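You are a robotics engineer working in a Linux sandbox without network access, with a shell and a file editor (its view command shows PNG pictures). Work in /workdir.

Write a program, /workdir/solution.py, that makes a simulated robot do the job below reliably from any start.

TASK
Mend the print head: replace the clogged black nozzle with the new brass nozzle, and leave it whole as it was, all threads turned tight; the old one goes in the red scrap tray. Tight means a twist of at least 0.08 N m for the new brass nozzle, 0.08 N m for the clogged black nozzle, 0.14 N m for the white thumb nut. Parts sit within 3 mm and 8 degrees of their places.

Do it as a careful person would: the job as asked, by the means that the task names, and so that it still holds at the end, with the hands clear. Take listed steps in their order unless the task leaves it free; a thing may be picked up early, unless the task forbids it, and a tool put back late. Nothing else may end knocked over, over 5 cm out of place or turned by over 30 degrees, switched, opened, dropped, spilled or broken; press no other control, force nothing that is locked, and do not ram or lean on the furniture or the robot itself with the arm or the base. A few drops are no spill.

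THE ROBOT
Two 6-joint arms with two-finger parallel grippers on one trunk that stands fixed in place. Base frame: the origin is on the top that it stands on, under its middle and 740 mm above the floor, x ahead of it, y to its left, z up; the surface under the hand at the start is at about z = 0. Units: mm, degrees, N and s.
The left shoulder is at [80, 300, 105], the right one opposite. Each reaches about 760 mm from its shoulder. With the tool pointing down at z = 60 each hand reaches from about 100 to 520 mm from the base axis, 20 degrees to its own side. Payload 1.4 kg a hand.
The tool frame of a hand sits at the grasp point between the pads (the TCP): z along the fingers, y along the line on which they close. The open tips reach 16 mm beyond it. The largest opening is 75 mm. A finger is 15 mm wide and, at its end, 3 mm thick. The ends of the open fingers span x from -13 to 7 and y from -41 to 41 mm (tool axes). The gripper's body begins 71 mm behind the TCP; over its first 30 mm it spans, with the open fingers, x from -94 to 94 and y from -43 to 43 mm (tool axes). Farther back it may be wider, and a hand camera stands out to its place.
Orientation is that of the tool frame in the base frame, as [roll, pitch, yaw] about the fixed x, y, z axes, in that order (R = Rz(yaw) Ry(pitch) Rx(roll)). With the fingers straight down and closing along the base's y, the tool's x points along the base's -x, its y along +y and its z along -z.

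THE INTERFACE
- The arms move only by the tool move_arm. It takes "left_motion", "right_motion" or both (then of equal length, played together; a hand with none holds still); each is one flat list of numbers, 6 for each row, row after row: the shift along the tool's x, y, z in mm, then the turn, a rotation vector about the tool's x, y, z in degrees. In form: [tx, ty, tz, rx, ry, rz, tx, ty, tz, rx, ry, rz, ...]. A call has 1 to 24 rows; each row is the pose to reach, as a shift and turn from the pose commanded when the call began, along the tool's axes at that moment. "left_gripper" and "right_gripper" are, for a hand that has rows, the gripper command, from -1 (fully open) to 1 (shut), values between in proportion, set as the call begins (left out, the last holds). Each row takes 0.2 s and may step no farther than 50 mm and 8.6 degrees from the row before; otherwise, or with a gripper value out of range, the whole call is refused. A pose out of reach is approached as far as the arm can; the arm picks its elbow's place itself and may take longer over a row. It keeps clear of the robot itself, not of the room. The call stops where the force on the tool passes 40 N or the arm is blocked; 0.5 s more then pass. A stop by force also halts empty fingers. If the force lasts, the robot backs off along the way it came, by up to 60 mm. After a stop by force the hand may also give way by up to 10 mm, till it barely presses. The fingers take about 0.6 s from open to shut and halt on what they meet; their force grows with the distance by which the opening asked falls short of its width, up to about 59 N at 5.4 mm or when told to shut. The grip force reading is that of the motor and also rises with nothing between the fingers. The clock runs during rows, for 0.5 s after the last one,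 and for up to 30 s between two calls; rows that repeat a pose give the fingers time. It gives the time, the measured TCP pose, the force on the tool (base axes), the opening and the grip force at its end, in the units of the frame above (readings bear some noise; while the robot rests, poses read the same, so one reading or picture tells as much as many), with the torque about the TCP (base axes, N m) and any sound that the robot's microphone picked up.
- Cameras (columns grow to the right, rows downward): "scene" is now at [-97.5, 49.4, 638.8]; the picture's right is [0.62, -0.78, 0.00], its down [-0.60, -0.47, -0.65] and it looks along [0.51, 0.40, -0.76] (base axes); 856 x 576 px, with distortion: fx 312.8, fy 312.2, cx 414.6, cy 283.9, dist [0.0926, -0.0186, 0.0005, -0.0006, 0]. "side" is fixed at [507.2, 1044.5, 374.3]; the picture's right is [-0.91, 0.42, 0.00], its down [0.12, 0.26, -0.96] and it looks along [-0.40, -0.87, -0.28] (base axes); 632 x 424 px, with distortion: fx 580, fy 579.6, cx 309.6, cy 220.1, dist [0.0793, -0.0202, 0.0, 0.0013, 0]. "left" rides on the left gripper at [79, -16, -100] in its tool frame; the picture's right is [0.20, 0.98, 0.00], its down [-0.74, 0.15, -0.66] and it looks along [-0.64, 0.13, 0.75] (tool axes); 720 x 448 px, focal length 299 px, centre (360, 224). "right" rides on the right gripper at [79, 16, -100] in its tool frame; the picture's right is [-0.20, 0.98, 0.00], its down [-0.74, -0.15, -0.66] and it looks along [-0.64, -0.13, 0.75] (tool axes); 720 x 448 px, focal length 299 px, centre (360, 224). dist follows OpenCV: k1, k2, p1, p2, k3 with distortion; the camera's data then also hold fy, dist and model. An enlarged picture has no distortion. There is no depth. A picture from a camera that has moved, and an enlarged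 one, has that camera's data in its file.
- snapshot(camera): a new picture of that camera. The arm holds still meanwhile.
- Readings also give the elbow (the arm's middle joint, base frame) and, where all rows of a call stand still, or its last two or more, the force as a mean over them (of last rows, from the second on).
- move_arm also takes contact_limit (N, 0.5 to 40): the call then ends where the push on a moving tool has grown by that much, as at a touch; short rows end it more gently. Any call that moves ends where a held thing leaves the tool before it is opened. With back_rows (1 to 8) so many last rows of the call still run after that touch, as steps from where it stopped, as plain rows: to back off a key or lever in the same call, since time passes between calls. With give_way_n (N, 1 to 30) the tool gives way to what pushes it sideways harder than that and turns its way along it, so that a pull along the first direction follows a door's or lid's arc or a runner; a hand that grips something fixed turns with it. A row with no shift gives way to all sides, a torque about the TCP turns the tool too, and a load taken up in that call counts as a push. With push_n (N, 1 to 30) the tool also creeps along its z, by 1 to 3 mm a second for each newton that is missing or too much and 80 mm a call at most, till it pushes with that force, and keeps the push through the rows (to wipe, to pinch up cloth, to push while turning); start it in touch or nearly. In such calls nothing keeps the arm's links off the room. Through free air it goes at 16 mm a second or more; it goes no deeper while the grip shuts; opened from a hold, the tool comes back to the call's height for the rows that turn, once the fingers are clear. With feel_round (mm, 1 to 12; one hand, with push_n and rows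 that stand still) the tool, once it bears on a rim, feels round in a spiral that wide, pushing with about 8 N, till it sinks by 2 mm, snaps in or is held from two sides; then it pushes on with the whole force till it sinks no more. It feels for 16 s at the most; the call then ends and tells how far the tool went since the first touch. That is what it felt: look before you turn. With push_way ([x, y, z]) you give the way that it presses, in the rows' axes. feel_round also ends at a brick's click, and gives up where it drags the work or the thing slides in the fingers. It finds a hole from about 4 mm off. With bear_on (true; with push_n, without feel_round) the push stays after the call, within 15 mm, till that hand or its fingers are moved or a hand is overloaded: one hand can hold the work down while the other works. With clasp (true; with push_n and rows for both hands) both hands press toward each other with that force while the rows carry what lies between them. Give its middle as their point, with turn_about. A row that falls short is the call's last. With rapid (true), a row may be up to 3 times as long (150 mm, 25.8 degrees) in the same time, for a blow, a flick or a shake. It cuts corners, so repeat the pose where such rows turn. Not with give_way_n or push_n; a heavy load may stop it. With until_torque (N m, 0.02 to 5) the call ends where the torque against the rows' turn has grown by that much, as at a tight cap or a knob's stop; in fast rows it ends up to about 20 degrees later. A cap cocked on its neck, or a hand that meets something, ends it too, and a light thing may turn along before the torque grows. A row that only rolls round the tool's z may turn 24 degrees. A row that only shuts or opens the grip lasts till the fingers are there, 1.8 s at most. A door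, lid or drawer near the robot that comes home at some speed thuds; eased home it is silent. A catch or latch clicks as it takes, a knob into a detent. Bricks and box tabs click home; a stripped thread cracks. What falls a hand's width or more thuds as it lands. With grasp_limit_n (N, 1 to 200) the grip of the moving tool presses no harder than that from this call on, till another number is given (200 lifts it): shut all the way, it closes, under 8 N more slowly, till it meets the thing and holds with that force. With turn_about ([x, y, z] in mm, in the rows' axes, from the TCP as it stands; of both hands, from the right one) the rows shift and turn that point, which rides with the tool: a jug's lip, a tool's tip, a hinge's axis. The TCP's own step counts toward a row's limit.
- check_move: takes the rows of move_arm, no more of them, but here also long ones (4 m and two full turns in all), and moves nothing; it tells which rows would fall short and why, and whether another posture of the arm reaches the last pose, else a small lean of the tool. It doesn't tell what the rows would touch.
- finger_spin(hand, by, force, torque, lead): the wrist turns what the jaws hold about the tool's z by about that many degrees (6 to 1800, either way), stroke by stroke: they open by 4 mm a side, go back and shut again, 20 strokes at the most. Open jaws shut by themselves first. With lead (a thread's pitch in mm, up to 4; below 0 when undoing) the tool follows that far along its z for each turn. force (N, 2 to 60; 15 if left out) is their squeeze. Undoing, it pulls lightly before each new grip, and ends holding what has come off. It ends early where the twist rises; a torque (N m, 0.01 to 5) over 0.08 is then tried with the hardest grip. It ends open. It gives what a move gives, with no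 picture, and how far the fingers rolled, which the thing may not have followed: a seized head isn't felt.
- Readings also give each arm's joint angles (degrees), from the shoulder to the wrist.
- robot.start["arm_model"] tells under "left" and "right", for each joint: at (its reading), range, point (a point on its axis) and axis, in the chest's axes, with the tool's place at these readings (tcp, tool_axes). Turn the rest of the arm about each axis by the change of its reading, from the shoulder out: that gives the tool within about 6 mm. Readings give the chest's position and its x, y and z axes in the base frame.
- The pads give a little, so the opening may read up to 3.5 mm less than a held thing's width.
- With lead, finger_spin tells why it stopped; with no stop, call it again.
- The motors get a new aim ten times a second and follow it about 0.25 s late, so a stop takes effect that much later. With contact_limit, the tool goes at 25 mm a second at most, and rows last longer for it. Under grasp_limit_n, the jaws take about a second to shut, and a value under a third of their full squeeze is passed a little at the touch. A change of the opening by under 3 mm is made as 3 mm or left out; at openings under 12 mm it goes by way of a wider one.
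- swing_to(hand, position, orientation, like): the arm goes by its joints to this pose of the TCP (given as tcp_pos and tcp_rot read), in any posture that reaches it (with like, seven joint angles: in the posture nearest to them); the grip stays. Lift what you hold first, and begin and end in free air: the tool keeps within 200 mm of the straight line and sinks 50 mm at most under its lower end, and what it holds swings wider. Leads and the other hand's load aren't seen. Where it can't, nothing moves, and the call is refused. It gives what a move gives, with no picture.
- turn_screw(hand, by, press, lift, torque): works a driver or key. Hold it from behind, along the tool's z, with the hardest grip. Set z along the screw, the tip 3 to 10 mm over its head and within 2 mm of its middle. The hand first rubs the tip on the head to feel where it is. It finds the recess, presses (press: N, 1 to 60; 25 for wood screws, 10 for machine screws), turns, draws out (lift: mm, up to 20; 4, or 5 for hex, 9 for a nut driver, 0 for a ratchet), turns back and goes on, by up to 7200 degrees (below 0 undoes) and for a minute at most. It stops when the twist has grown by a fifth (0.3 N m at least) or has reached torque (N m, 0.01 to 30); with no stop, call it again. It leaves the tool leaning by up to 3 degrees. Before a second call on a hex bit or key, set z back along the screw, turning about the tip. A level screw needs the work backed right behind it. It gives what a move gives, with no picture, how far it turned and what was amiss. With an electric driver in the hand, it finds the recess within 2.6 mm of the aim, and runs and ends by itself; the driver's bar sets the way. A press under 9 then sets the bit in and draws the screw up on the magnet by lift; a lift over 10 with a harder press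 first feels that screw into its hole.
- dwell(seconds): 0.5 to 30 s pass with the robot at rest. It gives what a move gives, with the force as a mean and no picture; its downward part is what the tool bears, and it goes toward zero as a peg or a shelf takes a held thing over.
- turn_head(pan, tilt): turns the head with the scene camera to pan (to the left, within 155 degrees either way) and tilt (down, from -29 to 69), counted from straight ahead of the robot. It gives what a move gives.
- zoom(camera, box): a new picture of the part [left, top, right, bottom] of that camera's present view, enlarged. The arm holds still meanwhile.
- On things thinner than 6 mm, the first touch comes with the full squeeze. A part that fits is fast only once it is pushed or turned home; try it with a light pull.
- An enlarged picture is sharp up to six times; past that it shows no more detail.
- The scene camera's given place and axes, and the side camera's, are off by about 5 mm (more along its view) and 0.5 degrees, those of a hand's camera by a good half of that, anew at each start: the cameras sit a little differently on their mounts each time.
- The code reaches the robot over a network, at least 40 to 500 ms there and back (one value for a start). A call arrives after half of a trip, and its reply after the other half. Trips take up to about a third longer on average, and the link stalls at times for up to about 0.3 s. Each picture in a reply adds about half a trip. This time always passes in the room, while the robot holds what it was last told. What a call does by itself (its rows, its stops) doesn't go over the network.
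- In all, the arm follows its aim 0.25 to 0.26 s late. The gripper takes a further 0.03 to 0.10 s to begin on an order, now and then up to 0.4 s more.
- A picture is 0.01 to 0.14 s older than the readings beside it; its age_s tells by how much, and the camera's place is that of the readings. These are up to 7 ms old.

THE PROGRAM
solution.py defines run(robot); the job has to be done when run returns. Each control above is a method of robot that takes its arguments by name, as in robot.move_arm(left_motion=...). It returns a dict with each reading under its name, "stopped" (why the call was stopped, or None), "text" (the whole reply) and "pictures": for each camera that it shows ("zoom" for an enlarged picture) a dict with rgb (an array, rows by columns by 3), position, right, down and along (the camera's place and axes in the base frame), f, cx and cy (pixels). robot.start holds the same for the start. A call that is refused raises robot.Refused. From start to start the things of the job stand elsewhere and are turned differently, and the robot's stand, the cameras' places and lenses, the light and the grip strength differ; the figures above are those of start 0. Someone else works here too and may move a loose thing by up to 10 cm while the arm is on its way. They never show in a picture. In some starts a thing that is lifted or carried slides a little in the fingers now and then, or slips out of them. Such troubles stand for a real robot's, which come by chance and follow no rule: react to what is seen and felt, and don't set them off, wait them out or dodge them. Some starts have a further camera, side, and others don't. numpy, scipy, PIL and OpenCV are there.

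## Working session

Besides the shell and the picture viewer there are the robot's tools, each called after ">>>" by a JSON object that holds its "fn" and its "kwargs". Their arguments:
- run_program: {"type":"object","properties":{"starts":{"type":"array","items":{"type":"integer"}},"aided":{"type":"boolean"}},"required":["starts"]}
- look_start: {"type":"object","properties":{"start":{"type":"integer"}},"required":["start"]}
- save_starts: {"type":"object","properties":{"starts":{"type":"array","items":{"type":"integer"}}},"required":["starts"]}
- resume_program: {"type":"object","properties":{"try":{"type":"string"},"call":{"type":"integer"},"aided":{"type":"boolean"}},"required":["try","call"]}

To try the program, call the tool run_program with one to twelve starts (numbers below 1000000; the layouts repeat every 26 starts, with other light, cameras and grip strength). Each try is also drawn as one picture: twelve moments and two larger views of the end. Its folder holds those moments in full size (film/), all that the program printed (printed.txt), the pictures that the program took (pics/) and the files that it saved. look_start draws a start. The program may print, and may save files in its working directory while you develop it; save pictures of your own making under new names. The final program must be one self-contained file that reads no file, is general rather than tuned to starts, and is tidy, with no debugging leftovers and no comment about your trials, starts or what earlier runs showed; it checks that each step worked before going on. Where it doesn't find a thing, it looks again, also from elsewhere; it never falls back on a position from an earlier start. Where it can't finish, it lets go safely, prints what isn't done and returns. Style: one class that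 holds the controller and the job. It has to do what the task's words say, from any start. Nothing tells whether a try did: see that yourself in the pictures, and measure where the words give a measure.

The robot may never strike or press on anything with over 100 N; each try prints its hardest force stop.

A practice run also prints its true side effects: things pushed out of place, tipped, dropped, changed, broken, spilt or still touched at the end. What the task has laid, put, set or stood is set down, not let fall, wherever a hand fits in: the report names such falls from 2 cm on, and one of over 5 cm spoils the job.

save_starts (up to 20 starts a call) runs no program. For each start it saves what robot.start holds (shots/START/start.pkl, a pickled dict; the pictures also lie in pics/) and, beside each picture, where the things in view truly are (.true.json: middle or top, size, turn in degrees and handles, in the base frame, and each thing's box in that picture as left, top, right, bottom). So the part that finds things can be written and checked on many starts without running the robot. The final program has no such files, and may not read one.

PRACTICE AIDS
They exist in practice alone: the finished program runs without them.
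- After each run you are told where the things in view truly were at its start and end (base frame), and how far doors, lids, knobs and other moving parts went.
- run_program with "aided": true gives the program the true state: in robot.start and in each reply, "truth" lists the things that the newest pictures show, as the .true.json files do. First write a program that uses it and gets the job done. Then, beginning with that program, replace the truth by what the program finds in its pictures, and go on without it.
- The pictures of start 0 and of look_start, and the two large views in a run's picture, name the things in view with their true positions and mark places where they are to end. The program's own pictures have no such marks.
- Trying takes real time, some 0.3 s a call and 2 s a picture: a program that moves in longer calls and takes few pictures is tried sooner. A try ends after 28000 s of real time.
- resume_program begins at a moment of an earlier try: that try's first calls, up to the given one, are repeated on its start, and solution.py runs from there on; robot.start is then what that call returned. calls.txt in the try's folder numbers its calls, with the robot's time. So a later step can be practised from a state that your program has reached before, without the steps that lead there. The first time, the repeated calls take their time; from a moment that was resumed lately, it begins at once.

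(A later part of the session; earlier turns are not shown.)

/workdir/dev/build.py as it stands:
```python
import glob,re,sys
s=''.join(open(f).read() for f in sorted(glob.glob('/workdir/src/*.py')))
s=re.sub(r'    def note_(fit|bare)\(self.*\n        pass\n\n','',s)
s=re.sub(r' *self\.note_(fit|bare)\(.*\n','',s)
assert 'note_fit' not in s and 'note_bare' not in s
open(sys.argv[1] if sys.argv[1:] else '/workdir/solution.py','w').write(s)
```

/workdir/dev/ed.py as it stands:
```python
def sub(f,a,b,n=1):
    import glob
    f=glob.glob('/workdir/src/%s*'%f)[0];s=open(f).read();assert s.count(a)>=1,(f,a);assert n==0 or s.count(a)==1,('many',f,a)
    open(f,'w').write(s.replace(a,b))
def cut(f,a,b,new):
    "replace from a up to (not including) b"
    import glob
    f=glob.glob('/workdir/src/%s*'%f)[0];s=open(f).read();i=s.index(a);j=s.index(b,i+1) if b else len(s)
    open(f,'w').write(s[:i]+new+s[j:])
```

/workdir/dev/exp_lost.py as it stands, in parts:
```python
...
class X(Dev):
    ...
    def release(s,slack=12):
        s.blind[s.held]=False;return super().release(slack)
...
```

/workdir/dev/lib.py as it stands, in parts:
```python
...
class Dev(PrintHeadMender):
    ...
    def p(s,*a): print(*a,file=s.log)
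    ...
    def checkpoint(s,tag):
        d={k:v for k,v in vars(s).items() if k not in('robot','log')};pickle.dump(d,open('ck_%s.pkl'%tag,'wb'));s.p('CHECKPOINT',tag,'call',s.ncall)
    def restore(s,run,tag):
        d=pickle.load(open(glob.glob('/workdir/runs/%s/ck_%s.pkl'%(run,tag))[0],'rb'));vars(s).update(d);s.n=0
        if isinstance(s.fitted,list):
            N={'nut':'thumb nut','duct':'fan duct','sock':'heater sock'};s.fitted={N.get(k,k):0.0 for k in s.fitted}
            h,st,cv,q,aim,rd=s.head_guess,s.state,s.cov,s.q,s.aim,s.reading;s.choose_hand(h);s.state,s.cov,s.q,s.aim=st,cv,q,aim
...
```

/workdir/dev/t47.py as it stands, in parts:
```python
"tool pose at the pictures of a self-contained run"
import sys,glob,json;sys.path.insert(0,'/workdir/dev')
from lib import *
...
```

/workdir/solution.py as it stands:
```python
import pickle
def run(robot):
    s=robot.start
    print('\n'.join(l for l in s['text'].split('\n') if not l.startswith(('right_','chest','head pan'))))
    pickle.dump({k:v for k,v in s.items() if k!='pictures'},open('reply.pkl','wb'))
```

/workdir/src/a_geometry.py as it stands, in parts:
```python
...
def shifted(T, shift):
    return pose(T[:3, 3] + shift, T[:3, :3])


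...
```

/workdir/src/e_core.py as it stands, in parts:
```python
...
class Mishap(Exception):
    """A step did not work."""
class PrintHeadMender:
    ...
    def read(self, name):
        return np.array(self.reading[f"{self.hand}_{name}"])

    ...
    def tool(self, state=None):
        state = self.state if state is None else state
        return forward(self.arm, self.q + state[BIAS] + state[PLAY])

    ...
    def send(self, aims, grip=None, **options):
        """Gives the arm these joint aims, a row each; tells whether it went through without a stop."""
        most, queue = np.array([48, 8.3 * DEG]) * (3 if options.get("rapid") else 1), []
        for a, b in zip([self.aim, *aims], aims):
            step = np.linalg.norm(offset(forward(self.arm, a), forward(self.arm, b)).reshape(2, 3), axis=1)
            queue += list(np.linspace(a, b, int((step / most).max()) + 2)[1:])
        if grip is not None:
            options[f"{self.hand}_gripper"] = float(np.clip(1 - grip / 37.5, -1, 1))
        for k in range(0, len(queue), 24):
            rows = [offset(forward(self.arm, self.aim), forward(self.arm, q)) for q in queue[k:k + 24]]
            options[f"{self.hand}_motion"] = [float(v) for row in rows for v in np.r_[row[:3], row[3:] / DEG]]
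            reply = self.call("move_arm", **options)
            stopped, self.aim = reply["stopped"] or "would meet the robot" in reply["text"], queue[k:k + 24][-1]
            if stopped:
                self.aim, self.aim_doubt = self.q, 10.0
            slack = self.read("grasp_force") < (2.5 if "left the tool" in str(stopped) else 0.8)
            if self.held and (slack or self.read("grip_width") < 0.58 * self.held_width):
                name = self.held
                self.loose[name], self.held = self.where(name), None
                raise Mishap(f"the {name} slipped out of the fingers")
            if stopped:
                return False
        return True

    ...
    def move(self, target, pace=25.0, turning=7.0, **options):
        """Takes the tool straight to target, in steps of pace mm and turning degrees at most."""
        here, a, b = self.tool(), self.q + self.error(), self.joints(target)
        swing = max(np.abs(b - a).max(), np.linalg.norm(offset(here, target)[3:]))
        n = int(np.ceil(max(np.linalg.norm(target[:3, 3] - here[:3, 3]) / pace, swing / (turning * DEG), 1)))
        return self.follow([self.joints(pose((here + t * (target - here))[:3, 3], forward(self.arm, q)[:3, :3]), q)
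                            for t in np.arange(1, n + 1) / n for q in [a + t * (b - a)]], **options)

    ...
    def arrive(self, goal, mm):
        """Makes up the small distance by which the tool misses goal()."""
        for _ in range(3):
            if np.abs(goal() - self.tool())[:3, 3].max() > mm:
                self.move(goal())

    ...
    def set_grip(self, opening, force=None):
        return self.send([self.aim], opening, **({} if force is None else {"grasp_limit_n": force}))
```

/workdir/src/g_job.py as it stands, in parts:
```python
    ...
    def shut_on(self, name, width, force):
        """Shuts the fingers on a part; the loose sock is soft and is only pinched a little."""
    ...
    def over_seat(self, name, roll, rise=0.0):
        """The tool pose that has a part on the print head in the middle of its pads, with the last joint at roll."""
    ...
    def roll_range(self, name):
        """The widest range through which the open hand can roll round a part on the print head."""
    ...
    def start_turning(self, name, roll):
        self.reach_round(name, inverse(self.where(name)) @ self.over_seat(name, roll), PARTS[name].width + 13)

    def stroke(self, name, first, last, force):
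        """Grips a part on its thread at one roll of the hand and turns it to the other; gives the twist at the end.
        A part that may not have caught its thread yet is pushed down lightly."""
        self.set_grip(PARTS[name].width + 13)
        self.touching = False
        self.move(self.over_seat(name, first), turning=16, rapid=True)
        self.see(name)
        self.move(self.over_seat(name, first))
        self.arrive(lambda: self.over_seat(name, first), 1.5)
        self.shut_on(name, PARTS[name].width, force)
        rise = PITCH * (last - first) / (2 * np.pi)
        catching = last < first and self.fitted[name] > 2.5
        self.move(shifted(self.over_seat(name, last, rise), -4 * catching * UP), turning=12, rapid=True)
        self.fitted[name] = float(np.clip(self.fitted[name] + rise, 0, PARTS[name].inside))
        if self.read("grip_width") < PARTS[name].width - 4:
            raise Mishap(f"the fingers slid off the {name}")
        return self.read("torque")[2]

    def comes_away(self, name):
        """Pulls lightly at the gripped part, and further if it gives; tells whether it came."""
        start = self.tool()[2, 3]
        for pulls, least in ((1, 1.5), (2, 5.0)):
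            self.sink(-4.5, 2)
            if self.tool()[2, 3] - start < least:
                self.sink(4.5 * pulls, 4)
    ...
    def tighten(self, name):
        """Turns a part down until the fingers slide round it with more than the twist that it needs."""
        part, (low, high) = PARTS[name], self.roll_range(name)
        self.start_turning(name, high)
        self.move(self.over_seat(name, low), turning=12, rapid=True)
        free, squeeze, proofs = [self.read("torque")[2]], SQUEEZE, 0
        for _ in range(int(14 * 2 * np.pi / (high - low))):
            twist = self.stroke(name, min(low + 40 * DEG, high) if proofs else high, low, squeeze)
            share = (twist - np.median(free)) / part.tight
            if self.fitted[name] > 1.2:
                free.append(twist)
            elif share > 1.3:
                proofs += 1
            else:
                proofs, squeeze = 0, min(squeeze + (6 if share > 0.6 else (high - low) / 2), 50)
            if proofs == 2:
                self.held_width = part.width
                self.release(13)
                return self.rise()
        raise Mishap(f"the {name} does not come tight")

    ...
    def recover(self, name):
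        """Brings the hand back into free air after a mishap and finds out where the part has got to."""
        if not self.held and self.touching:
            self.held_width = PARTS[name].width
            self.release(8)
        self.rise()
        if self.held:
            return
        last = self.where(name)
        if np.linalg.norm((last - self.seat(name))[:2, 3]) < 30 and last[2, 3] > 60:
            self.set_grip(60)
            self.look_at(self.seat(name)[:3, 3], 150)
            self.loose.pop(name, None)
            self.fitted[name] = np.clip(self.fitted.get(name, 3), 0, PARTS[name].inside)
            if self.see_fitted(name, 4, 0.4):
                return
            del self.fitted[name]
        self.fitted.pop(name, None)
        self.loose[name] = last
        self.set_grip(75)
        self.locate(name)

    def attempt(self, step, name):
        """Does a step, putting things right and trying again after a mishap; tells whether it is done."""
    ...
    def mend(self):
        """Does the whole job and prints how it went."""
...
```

```bash
cd /workdir && grep -A4 ">> withdraw" runs/042_start2026/log.txt | cut -c1-170; for d in runs/04[24]_*; do grep -A4 ">> withdraw" $d/log.txt | grep "^#" | tail -1 | sed 's/move_arm //;s/ Tz.* w [0-9.]* [0-9.]*//' | cut -c1-110; done | head -24; for d in runs/045_*; do tail -2 $d/calls.txt | awk '{a[NR]=$2} END{printf "%.1f ",a[2]-a[1]}'; done; python3 - <<'E'
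import cv2,numpy as np,glob
ims=[]
for d in('045_start3040','042_start2026'):
    im=cv2.imread('/workdir/runs/%s/film.png'%d)[600:];ims.append(im)
cv2.imwrite('/workdir/v/a.png',np.vstack(ims))
E
```

```text
>> withdraw
#543 917s/1179 move_arm 19r  -> p [-139.4   20.4  150.3] z [0.2 0.4] j6 -5 F [ 4.6 -2.2  2.3] Tz -0.05 w 35.2 0.1
CHECKPOINT done call 543
#509 899s/1131 14r  -> p [-238.6 -108.1  150.9] z [-0.7 -0.4] j6 -4 F [-4.2 -3.7 -3.4]
#365 687s/831 16r  -> p [-241.9  -40.6  150.1] z [-0.7 -0.2] j6 -1 F [-6.5 -1.1 -2.8]
#497 865s/1095 20r  -> p [113.3 122.8 153.1] z [0. 1.] j6 4 F [-4.9  4.5 -3.4]
#517 919s/1150 6r  -> p [-143.2   75.   149.3] z [-0.2 -0. ] j6 2 F [-3.4 -2.3 -3. ]
#494 860s/1090 6r  -> p [ 75.5   5.6 203.4] z [8.2 0.9] j6 -104 F [ 0.5  5.  -3.8]
#688 1106s/1423 2r  -> p [-295.8 -104.5  149. ] z [-0.1  0.6] j6 1 F [ 3.8 -0.4  0.1]
#561 1147s/1359 12r  -> p [-237.9  -85.6  151.1] z [-0.9 -0.6] j6 -5 F [-4.4 -2.9 -2.1]
#517 1013s/1216 6r  -> p [-103.   137.   149.9] z [-0.1  0.3] j6 1 F [-3.7  1.6 -3.3]
#555 1142s/1368 6r  -> p [-142.3   56.6  148.9] z [-0.9 -0.2] j6 2 F [-5.  -0.6 -2.8]
#538 933s/1242 20r  -> p [ 261.7 -116.1  150.3] z [0.4 0.3] j6 0 F [-4.5  3.5 -3.7]
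#510 1143s/1314 20r  -> p [ 121.7 -118.7  149.5] z [-0.2  0.4] j6 -1 F [-2.1  2.1 -2.1]
#543 917s/1179 19r  -> p [-139.4   20.4  150.3] z [0.2 0.4] j6 -5 F [ 4.6 -2.2  2.3]
#492 1000s/1355 6r  -> p [-142.9   35.4  150.8] z [-1.2  0.1] j6 2 F [-5.6  0.2 -2.4]
#474 927s/1290 6r  -> p [-141.2   76.7  150.2] z [-0.4  0.6] j6 4 F [-5.9  0.8 -3.1]
#512 921s/1254 4r  -> p [-125.7   96.2  151.1] z [-0.5  0. ] j6 -1 F [-2.9 -3.3 -2.2]
#482 968s/1319 6r  -> p [-141.5   36.   149.4] z [-0.3  0.1] j6 2 F [3.6 1.3 1.8]
#511 904s/1267 21r  -> p [ 123.7 -117.4  150.7] z [0.4 0.2] j6 6 F [-5.9  5.  -3.7]
#507 894s/1254 8r  -> p [-201.7   -5.3  151.2] z [-0.8 -0.3] j6 -1 F [-6.3 -1.5 -3.1]
#523 1023s/1371 21r  -> p [298.6 103.9 151.3] z [ 0.4 -0.1] j6 6 F [-2.   5.8 -3.3]
#491 850s/1245 6r  -> p [ -97.3 -123.9  149.3] z [-0.2 -0.5] j6 1 F [-5.4 -5.1 -4.7]
#540 986s/1350 19r  -> p [136.9 102.1 150.8] z [-0.4  0.5] j6 -4 F [-2.8  3.  -2.2]
#492 1063s/1366 6r  -> p [ -95.8 -126.1  150.7] z [-0.1 -0.4] j6 3 F [-4.3 -4.6 -2.3]
#534 944s/1301 16r  -> p [-280.4  -84.4  151.3] z [-0.6 -0.4] j6 -1 F [-4.4 -2.6 -4.4]
1.9 3.4 5.7 5.5 2.0 2.1 2.1 5.2 5.7 2.8 3.5 1.9 
```

View /workdir/v/a.png

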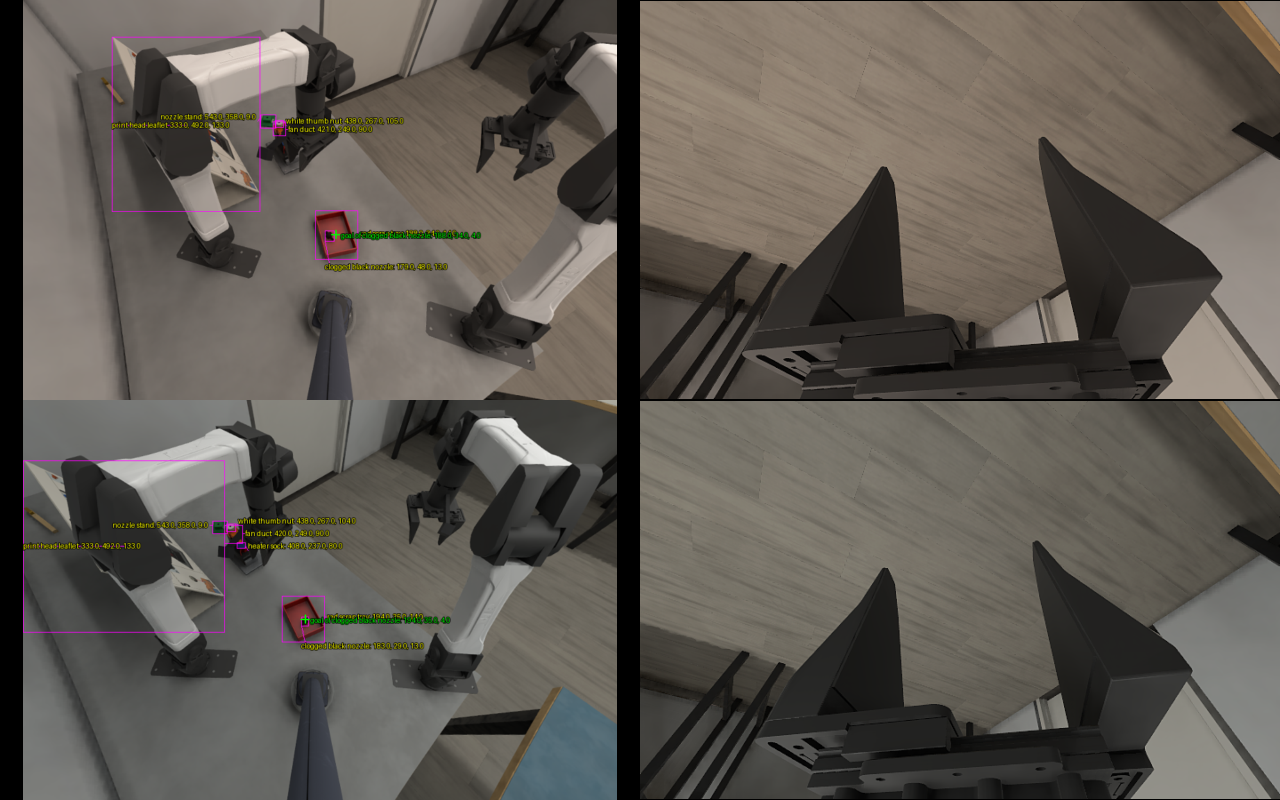

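```bash
cd /workdir && cat > /tmp/e4.py <<'E'
import sys;sys.path.insert(0,'/workdir/dev')
from ed import *
sub('g','''    def stroke(self, name, first, last, force):
        """Grips a part on its thread at one roll of the hand and turns it to the other; gives the twist at the end.
        A part that may not have caught its thread yet is pushed down lightly."""
''','''    def stroke(self, name, first, last, force, enough=np.inf):
        """Grips a part on its thread at one roll of the hand and turns it to the other; gives the twist at the end.
        A part that may not have caught its thread yet is pushed down lightly. One that nears its seat is turned
        piece by piece and only until the twist is enough, for fingers that slide far round it wander off it."""
''')
sub('g','''        rise = PITCH * (last - first) / (2 * np.pi)
        catching = last < first and self.fitted[name] > 2.5
        self.move(shifted(self.over_seat(name, last, rise), -4 * catching * UP), turning=12, rapid=True)
        self.fitted[name] = float(np.clip(self.fitted[name] + rise, 0, PARTS[name].inside))
        if self.read("grip_width") < PARTS[name].width - 4:
            raise Mishap(f"the fingers slid off the {name}")
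        return self.read("torque")[2]
''','''        catching = last < first and self.fitted[name] > 2.5
        pieces = 1 if catching or last > first else int((first - last) / (45 * DEG)) + 1
        rise = PITCH * (last - first) / (2 * np.pi * pieces)
        for roll in np.linspace(first, last, pieces + 1)[1:]:
            target = shifted(self.over_seat(name, roll, rise), -4 * catching * UP)
            self.move(target, turning=12, rapid=True)
            self.fitted[name] = float(np.clip(self.fitted[name] + rise, 0, PARTS[name].inside))
            if self.read("grip_width") < PARTS[name].width - 4:
                raise Mishap(f"the fingers slid off the {name}")
            if self.read("torque")[2] > enough or np.linalg.norm((self.tool() - target)[:2, 3]) > 5:
                break
        return self.read("torque")[2]
''')
sub('g','''            twist = self.stroke(name, min(low + 40 * DEG, high) if proofs else high, low, squeeze)
''','''            twist = self.stroke(name, high, low, squeeze, np.median(free) + 0.9 * part.tight)
''')
sub('g','''        if not self.held and self.touching:
            self.held_width''','''        if not self.held and self.touching and self.read("grip_width") > 2:
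            self.held_width''')
E
python3 /tmp/e4.py; cat > dev/exp_tight.py <<'E'
import sys;sys.path.insert(0,'/workdir/dev')
from lib import *
import lib,traceback
def old(s,name,first,last,force):
    s.p('>> OLD',force)
    s.set_grip(PARTS[name].width+13);s.touching=False
    s.move(s.over_seat(name,first),turning=16,rapid=True);s.see(name);s.move(s.over_seat(name,first));s.arrive(lambda:s.over_seat(name,first),1.5)
    s.shut_on(name,PARTS[name].width,force);s.fitted[name]=0.
    s.move(s.over_seat(name,last),turning=12,rapid=True)
    if s.read('grip_width')<18: raise Mishap('slid off')
def run(robot):
    s=Dev(robot);s.restore('042_start2026','done');s.reading=robot.start;s.troubles=(Mishap,robot.Refused,ValueError);n='thumb nut'
    try:
        for sq in(30,30,36,42,42,48,48):
            lib.SQUEEZE=sq;print('new',sq,s.attempt(s.install,n))
        print([l for l in s.reading['text'].split('\n') if 'stops' in l])
        for sq in(38,44,50,44):
            try:
                low,high=s.roll_range(n);s.start_turning(n,high)
                for k in range(3): old(s,n,high,low,sq)
                s.held_width=22;s.release(13);s.rise();print('old',sq,'ok')
            except Mishap as e:
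                print('old',sq,e,[l for l in s.reading['text'].split('\n') if 'stop' in l]);s.recover(n)
    except Exception: s.p(traceback.format_exc());print(traceback.format_exc()[-300:])
E
cp dev/exp_tight.py solution.py
```

```text
(no output)
```

>>> {"fn": "resume_program", "kwargs": {"try": "042_start2026", "call": 543}}

```text
start 2026: the program ran to its end; ended at 1401 s after 315 calls; force stops 0; side effects: none; picture: runs/049_start2026/film.png
truly, at the start (base frame, mm): fan duct middle [420.0, 249.0, 90.0], turned 45.0 degrees; new brass nozzle middle [452.0, 409.0, 9.0], turned -117.0 degrees; heater sock middle [408.0, 237.0, 80.0], turned 45.0 degrees; white thumb nut middle [438.0, 267.0, 105.0], turned 44.0 degrees; clogged black nozzle middle [408.0, 237.0, 86.0], turned 45.0 degrees; red scrap tray inside top [191.0, 38.0, 4.0], turned 28.0 degrees; nozzle stand middle [543.0, 358.0, 9.0], turned 9.0 degrees; print head leaflet middle [333.0, 492.0, 133.0], turned 46.0 degrees; red scrap tray middle [191.0, 38.0, 14.0], turned 28.0 degrees
truly, at the end (base frame, mm): fan duct middle [420.0, 249.0, 90.0], turned 45.0 degrees; new brass nozzle middle [408.0, 237.0, 86.0], turned -142.0 degrees; heater sock middle [408.0, 237.0, 80.0], turned -143.0 degrees; white thumb nut middle [438.0, 267.0, 104.0], turned -177.0 degrees; clogged black nozzle middle [183.0, 29.0, 13.0], turned 58.0 degrees; red scrap tray inside top [194.0, 35.0, 4.0], turned 28.0 degrees; nozzle stand middle [543.0, 358.0, 9.0], turned 9.0 degrees; print head leaflet middle [333.0, 492.0, 133.0], turned 46.0 degrees; red scrap tray middle [194.0, 35.0, 14.0], turned 28.0 degrees
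new 30 True
new 30 True
new 36 True
new 42 True
new 42 True
new 48 True
new 48 True
[]
old 38 ok
old 44 ok
old 50 ok
old 44 ok
```

```bash
cd /workdir && grep -E "rapid|^>> (OLD|stroke|tighten)" runs/049_start2026/log.txt | grep -v "w 3[45]\.[0-9] 0\." | sed -E "s/^#[0-9]+ [0-9s\/]+ move_arm //; s/\{'rapid': True\} -> p//; s/z \[[^]]*\]//; s/>> stroke thumb nut 1.83 -1.83/S/" | awk '/^S|OLD|tighten/{printf "\n%s |",$0;next}{printf " %s;",$0}' | tr -s ' ' | cut -c1-230 | grep -v "tighten"
```

```text
S 30.0 0.15 | 4r [ 39.2 -1.1 116.8] j6 65 F [-6.9 -0.6 -0.3] Tz 0.3 w 21.4 30.6;
S 30.0 0.15 | 4r [ 41.3 -0.2 115.8] j6 67 F [-6.1 1. -0.6] Tz 0.34 w 21.3 30.1;
S 30.0 0.17 | 4r [ 40. -1. 116.3] j6 67 F [-8.7 -0.7 -0.5] Tz 0.33 w 21.4 30.7;
S 30.0 0.17 | 4r [ 38.9 -1.4 116.3] j6 67 F [-8.6 0.9 -0.2] Tz 0.34 w 21.6 30.4;
S 36.0 0.19 | 4r [ 40.1 -0.6 116.1] j6 65 F [-2. -0.2 -0.4] Tz 0.26 w 21.1 27.1;
S 36.0 0.19 | 4r [ 41.1 -0.6 115.6] j6 67 F [-8. 1.4 -0.7] Tz 0.33 w 21.3 30.4;
S 42.0 0.19 | 4r [ 39.5 -1.3 116.2] j6 66 F [-10.6 0.3 -1.7] Tz 0.38 w 21.2 40.3;
S 42.0 0.19 | 4r [ 41.7 -0.2 116.2] j6 67 F [-8.8 2. -0.4] Tz 0.42 w 21.0 39.9;
S 42.0 0.16 | 4r [ 41.8 -0.3 115.9] j6 67 F [-8.2 1.9 -1.6] Tz 0.47 w 21.0 39.5;
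S 42.0 0.16 | 4r [ 41.9 -0.1 116.9] j6 67 F [-7.7 1.6 1. ] Tz 0.37 w 21.0 37.8;
S 48.0 0.18 | 4r [ 42.2 -0.5 115.7] j6 68 F [-10.1 2. -0.6] Tz 0.59 w 20.8 50.2;
S 48.0 0.18 | 4r [ 42.1 -0.1 116. ] j6 68 F [-8.3 2.2 -0.3] Tz 0.59 w 20.8 49.8;
S 48.0 0.21 | 4r [ 42.5 -0. 115.8] j6 68 F [-8.1 0.6 -0.3] Tz 0.57 w 20.8 49.7;
S 48.0 0.21 | 4r [ 42.2 0.3 116.2] j6 68 F [-8.4 0.4 -0.4] Tz 0.58 w 20.8 50.1;
>> OLD 38 | 18r [ 44.3 -0.1 116.7] j6 -101 F [ 7.6 -2.1 5.1] Tz 0.38 w 21.1 33.6;
>> OLD 38 | 18r [ 44.3 0.1 116.8] j6 -101 F [ 5.9 -1.9 5.1] Tz 0.38 w 21.1 32.8;
>> OLD 38 | 18r [ 45. 1. 117.3] j6 -100 F [ 6.5 -3.8 4.1] Tz 0.37 w 21.0 33.3;
>> OLD 44 | 18r [ 45.2 0.7 117.3] j6 -100 F [ 5.5 -2.9 4.3] Tz 0.44 w 21.0 39.8;
>> OLD 44 | 18r [ 44.5 -0. 117.4] j6 -102 F [ 7.1 -2. 4.8] Tz 0.47 w 20.9 38.6;
>> OLD 44 | 18r [ 44.7 0.4 116.4] j6 -100 F [ 5.9 -2.6 3.8] Tz 0.46 w 20.9 40.0;
>> OLD 50 | 18r [ 44.4 0.7 117.4] j6 -100 F [ 6.6 -3.4 4.3] Tz 0.5 w 20.8 50.0;
>> OLD 50 | 18r [ 43.7 -0. 117.3] j6 -100 F [ 5.8 -2.5 4. ] Tz 0.49 w 20.7 50.0;
>> OLD 50 | 18r [ 43.9 0.3 115.9] j6 -100 F [ 6.5 -3.4 3.1] Tz 0.5 w 20.7 49.4;
>> OLD 44 | 18r [ 43.6 -0.3 116.8] j6 -101 F [ 6. -2.9 3.8] Tz 0.43 w 20.9 39.4;
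>> OLD 44 | 18r [ 44. 0.2 117.1] j6 -100 F [ 6.2 -3.1 5.3] Tz 0.43 w 20.9 39.7;
>> OLD 44 | 18r [ 44.5 0.3 117.1] j6 -100 F [ 6.7 -2.7 4.1] Tz 0.42 w 20.9 39.1;
```

```bash
cd /workdir && python3 - <<'E'
s=open('dev/exp_tight.py').read()
s=s.replace("s=Dev(robot);s.restore('042_start2026','done');s.reading=robot.start;s.troubles=(Mishap,robot.Refused,ValueError);n='thumb nut'","s=Dev(robot);s.mend();s.checkpoint('done');n='thumb nut';s.p('EXPERIMENT')")
s=s.replace("(30,30,36,42,42,48,48)","(30,36,42,48)").replace("(38,44,50,44)","(30,38,44,38)")
s=s.replace("print([l for l in s.reading['text'].split('\\n') if 'stops' in l])","print('before the old strokes:',[l for l in s.reading['text'].split('\\n') if 'stops' in l]);s.checkpoint('old')")
open('dev/exp_tight2.py','w').write(s)
E
cp dev/exp_tight2.py solution.py; grep -c "before the old" solution.py
```

```text
1
```

>>> {"fn": "run_program", "kwargs": {"starts": [3040,2020], "aided": false}}

```text
start 3040: the program ran to its end; ended at 1334 s after 813 calls; force stops 0; side effects: none; picture: runs/050_start3040/film.png
truly, at the start (base frame, mm): fan duct middle [420.0, 249.0, 90.0], turned 45.0 degrees; new brass nozzle middle [452.0, 409.0, 9.0], turned -117.0 degrees; heater sock middle [408.0, 237.0, 80.0], turned 45.0 degrees; white thumb nut middle [438.0, 267.0, 105.0], turned 44.0 degrees; clogged black nozzle middle [408.0, 237.0, 86.0], turned 45.0 degrees; red scrap tray inside top [191.0, 38.0, 4.0], turned 28.0 degrees; nozzle stand middle [543.0, 358.0, 9.0], turned 9.0 degrees; print head leaflet middle [333.0, 492.0, 133.0], turned 46.0 degrees; red scrap tray middle [191.0, 38.0, 14.0], turned 28.0 degrees
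truly, at the end (base frame, mm): fan duct middle [420.0, 248.0, 90.0], turned 45.0 degrees; new brass nozzle middle [408.0, 237.0, 86.0], turned -141.0 degrees; heater sock middle [408.0, 237.0, 80.0], turned 15.0 degrees; white thumb nut middle [438.0, 267.0, 105.0], turned -83.0 degrees; clogged black nozzle middle [182.0, 44.0, 13.0], turned 145.0 degrees; red scrap tray inside top [189.0, 34.0, 4.0], turned 29.0 degrees; nozzle stand middle [543.0, 358.0, 9.0], turned 9.0 degrees; print head leaflet middle [333.0, 492.0, 133.0], turned 46.0 degrees; red scrap tray middle [189.0, 34.0, 14.0], turned 29.0 degrees
The print head is mended and the old nozzle lies in the tray.
new 30 True
new 36 True
new 42 True
new 48 True
before the old strokes: []
old 30 ok
old 38 ok
old 44 ok
old 38 slid off ['stopped in row 10 (left hand): the held thing left the tool; the commanded pose is now the measured one']

start 2020: the program ran to its end; ended at 1245 s after 744 calls; force stops 0; side effects: none; picture: runs/050_start2020/film.png
truly, at the start (base frame, mm): fan duct middle [146.0, 175.0, 90.0], turned -135.0 degrees; new brass nozzle middle [194.0, 173.0, 17.0], turned 84.0 degrees; heater sock middle [158.0, 187.0, 80.0], turned -135.0 degrees; white thumb nut middle [128.0, 158.0, 105.0], turned -135.0 degrees; clogged black nozzle middle [158.0, 187.0, 86.0], turned -135.0 degrees; red scrap tray inside top [300.0, 306.0, 4.0], turned -97.0 degrees; red scrap tray middle [300.0, 306.0, 14.0], turned -97.0 degrees; print head leaflet middle [384.0, 20.0, 133.0], turned -152.0 degrees; nozzle stand middle [100.0, 40.0, 9.0], turned -145.0 degrees; brass brush middle [52.0, -505.0, 9.0], turned -123.0 degrees
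truly, at the end (base frame, mm): fan duct middle [145.0, 176.0, 90.0], turned -133.0 degrees; new brass nozzle middle [158.0, 187.0, 86.0], turned 75.0 degrees; heater sock middle [158.0, 187.0, 80.0], turned -160.0 degrees; white thumb nut middle [128.0, 158.0, 105.0], turned 72.0 degrees; clogged black nozzle middle [305.0, 308.0, 13.0], turned -143.0 degrees; red scrap tray inside top [303.0, 304.0, 4.0], turned -97.0 degrees; nozzle stand middle [100.0, 40.0, 9.0], turned -145.0 degrees; red scrap tray middle [303.0, 304.0, 14.0], turned -97.0 degrees; print head leaflet middle [384.0, 20.0, 133.0], turned -152.0 degrees; brass brush middle [52.0, -505.0, 9.0], turned -123.0 degrees
The print head is mended and the old nozzle lies in the tray.
new 30 True
new 36 True
new 42 True
new 48 True
before the old strokes: []
old 30 ok
old 38 ok
old 44 slid off ['stopped in row 17 (left hand): the held thing left the tool; the commanded pose is now the measured one']
old 38 ok
```

```bash
cd /workdir && grep -E "CHECKPOINT old" runs/050_start3040/log.txt; tail -12 runs/050_start3040/log.txt | grep "^#" | sed 's/move_arm //' | cut -c1-150; python3 - <<'E'
s=open('dev/exp_tight.py').read()
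a=s.index('def run(robot)')
s=s[:a]+'''def run(robot):
    s=Dev(robot);s.restore('050_start3040','old');s.reading=robot.start;s.troubles=(Mishap,robot.Refused,ValueError);n='thumb nut'
    try:
        for sq in(38,44,38,44,32,38,44,38,44,38):
            try:
                low,high=s.roll_range(n);s.start_turning(n,high)
                for k in range(5): old(s,n,high,low,sq)
                s.held_width=22;s.release(13);s.rise();print('old',sq,'ok')
            except Mishap as e:
                print('old',sq,e,[l[:75] for l in s.reading['text'].split('\\n') if 'stop' in l]);s.held_width=22;s.release(8);s.recover(n)
    except Exception: s.p(traceback.format_exc());print(traceback.format_exc()[-300:])
'''
open('dev/exp_tight3.py','w').write(s)
E
cp dev/exp_tight3.py solution.py
```

```text
CHECKPOINT old call 676
#807 1324s/1351 1r  -> p [ 41.7  -2.5 117.1] z [ 0.1 -0.3] j6 105 F [ 7.1 -0.2  1.7] Tz -0.01 w 34.9 0.1
#808 1325s/1353 1r {'grasp_limit_n': 38, 'gripper': 1.0} -> p [ 41.1  -3.2 117. ] z [-0.1 -0.4] j6 105 F [ 2.  -0.4 -0.5] Tz -0.05 w 21.0 34.2
#809 1328s/1356 18r {'rapid': True} -> p [ 31.1  12.9 123.5] z [-2.5  3. ] j6 -1 F [ 2.6 -0.7  1.1] Tz -0.05 w 0.0 0.1 stopped in row 10 (left hand): 
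#810 1330s/1357 5r  -> p [ 42.4  -1.7 141.5] z [ 0.8 -0.7] j6 -0 F [-6.9  0.  -3.5] Tz -0.04 w 0.0 0.1
#811 1331s/1358 1r {'gripper': -0.6} -> p [ 43.1  -2.4 141. ] z [ 0.8 -0.7] j6 -0 F [-1.1  0.5 -0.7] Tz -0.07 w 59.7 0.1
#812 1334s/1360 10r  -> p [  7.8  19.7 148.1] z [ 8.6 -7.9] j6 4 F [ 7.4 -0.1  4.1] Tz -0.07 w 59.7 0.1
```

>>> {"fn": "resume_program", "kwargs": {"try": "050_start3040", "call": 676}}

```text
start 3040: the program ran to its end; ended at 1719 s after 370 calls; force stops 0; side effects: none; picture: runs/051_start3040/film.png
truly, at the start (base frame, mm): fan duct middle [420.0, 249.0, 90.0], turned 45.0 degrees; new brass nozzle middle [452.0, 409.0, 9.0], turned -117.0 degrees; heater sock middle [408.0, 237.0, 80.0], turned 45.0 degrees; white thumb nut middle [438.0, 267.0, 105.0], turned 44.0 degrees; clogged black nozzle middle [408.0, 237.0, 86.0], turned 45.0 degrees; red scrap tray inside top [191.0, 38.0, 4.0], turned 28.0 degrees; nozzle stand middle [543.0, 358.0, 9.0], turned 9.0 degrees; print head leaflet middle [333.0, 492.0, 133.0], turned 46.0 degrees; red scrap tray middle [191.0, 38.0, 14.0], turned 28.0 degrees
truly, at the end (base frame, mm): fan duct middle [420.0, 249.0, 90.0], turned 44.0 degrees; new brass nozzle middle [408.0, 237.0, 86.0], turned -141.0 degrees; heater sock middle [408.0, 237.0, 80.0], turned 15.0 degrees; white thumb nut middle [438.0, 267.0, 105.0], turned -96.0 degrees; clogged black nozzle middle [182.0, 44.0, 13.0], turned 145.0 degrees; red scrap tray inside top [189.0, 34.0, 4.0], turned 29.0 degrees; nozzle stand middle [543.0, 358.0, 9.0], turned 9.0 degrees; print head leaflet middle [333.0, 492.0, 133.0], turned 46.0 degrees; red scrap tray middle [189.0, 34.0, 14.0], turned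 29.0 degrees
old 38 ok
old 44 slid off ['stopped in row 8 (left hand): the held thing left the tool; the commanded p']
old 38 slid off ['stopped in row 10 (left hand): the held thing left the tool; the commanded ']
old 44 slid off ['stopped in row 14 (left hand): the held thing left the tool; the commanded ']
old 32 slid off ['stopped in row 10 (left hand): the held thing left the tool; the commanded ']
old 38 ok
old 44 slid off ['stopped in row 14 (left hand): the held thing left the tool; the commanded ']
old 38 ok
old 44 slid off ['stopped in row 11 (left hand): the held thing left the tool; the commanded ']
old 38 slid off ['stopped in row 15 (left hand): the held thing left the tool; the commanded ']
```

```bash
cd /workdir && ls && wc -l src/* && cat dev/build.py
```

```text
dev
pics
runs
shots
solution.py
src
src_old1
src_old2
src_old3
src_old4
src_old5
src_old6
start0
v
  105 src/a_geometry.py
  106 src/b_solids.py
  275 src/c_vision.py
  109 src/d_arm.py
  468 src/e_core.py
  186 src/f_find.py
  555 src/g_job.py
 1804 total
import glob,re,sys
s=''.join(open(f).read() for f in sorted(glob.glob('/workdir/src/*.py')))
s=re.sub(r'    def note_(fit|bare)\(self.*\n        pass\n\n','',s)
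s=re.sub(r' *self\.note_(fit|bare)\(.*\n','',s)
assert 'note_fit' not in s and 'note_bare' not in s
open(sys.argv[1] if sys.argv[1:] else '/workdir/solution.py','w').write(s)
```

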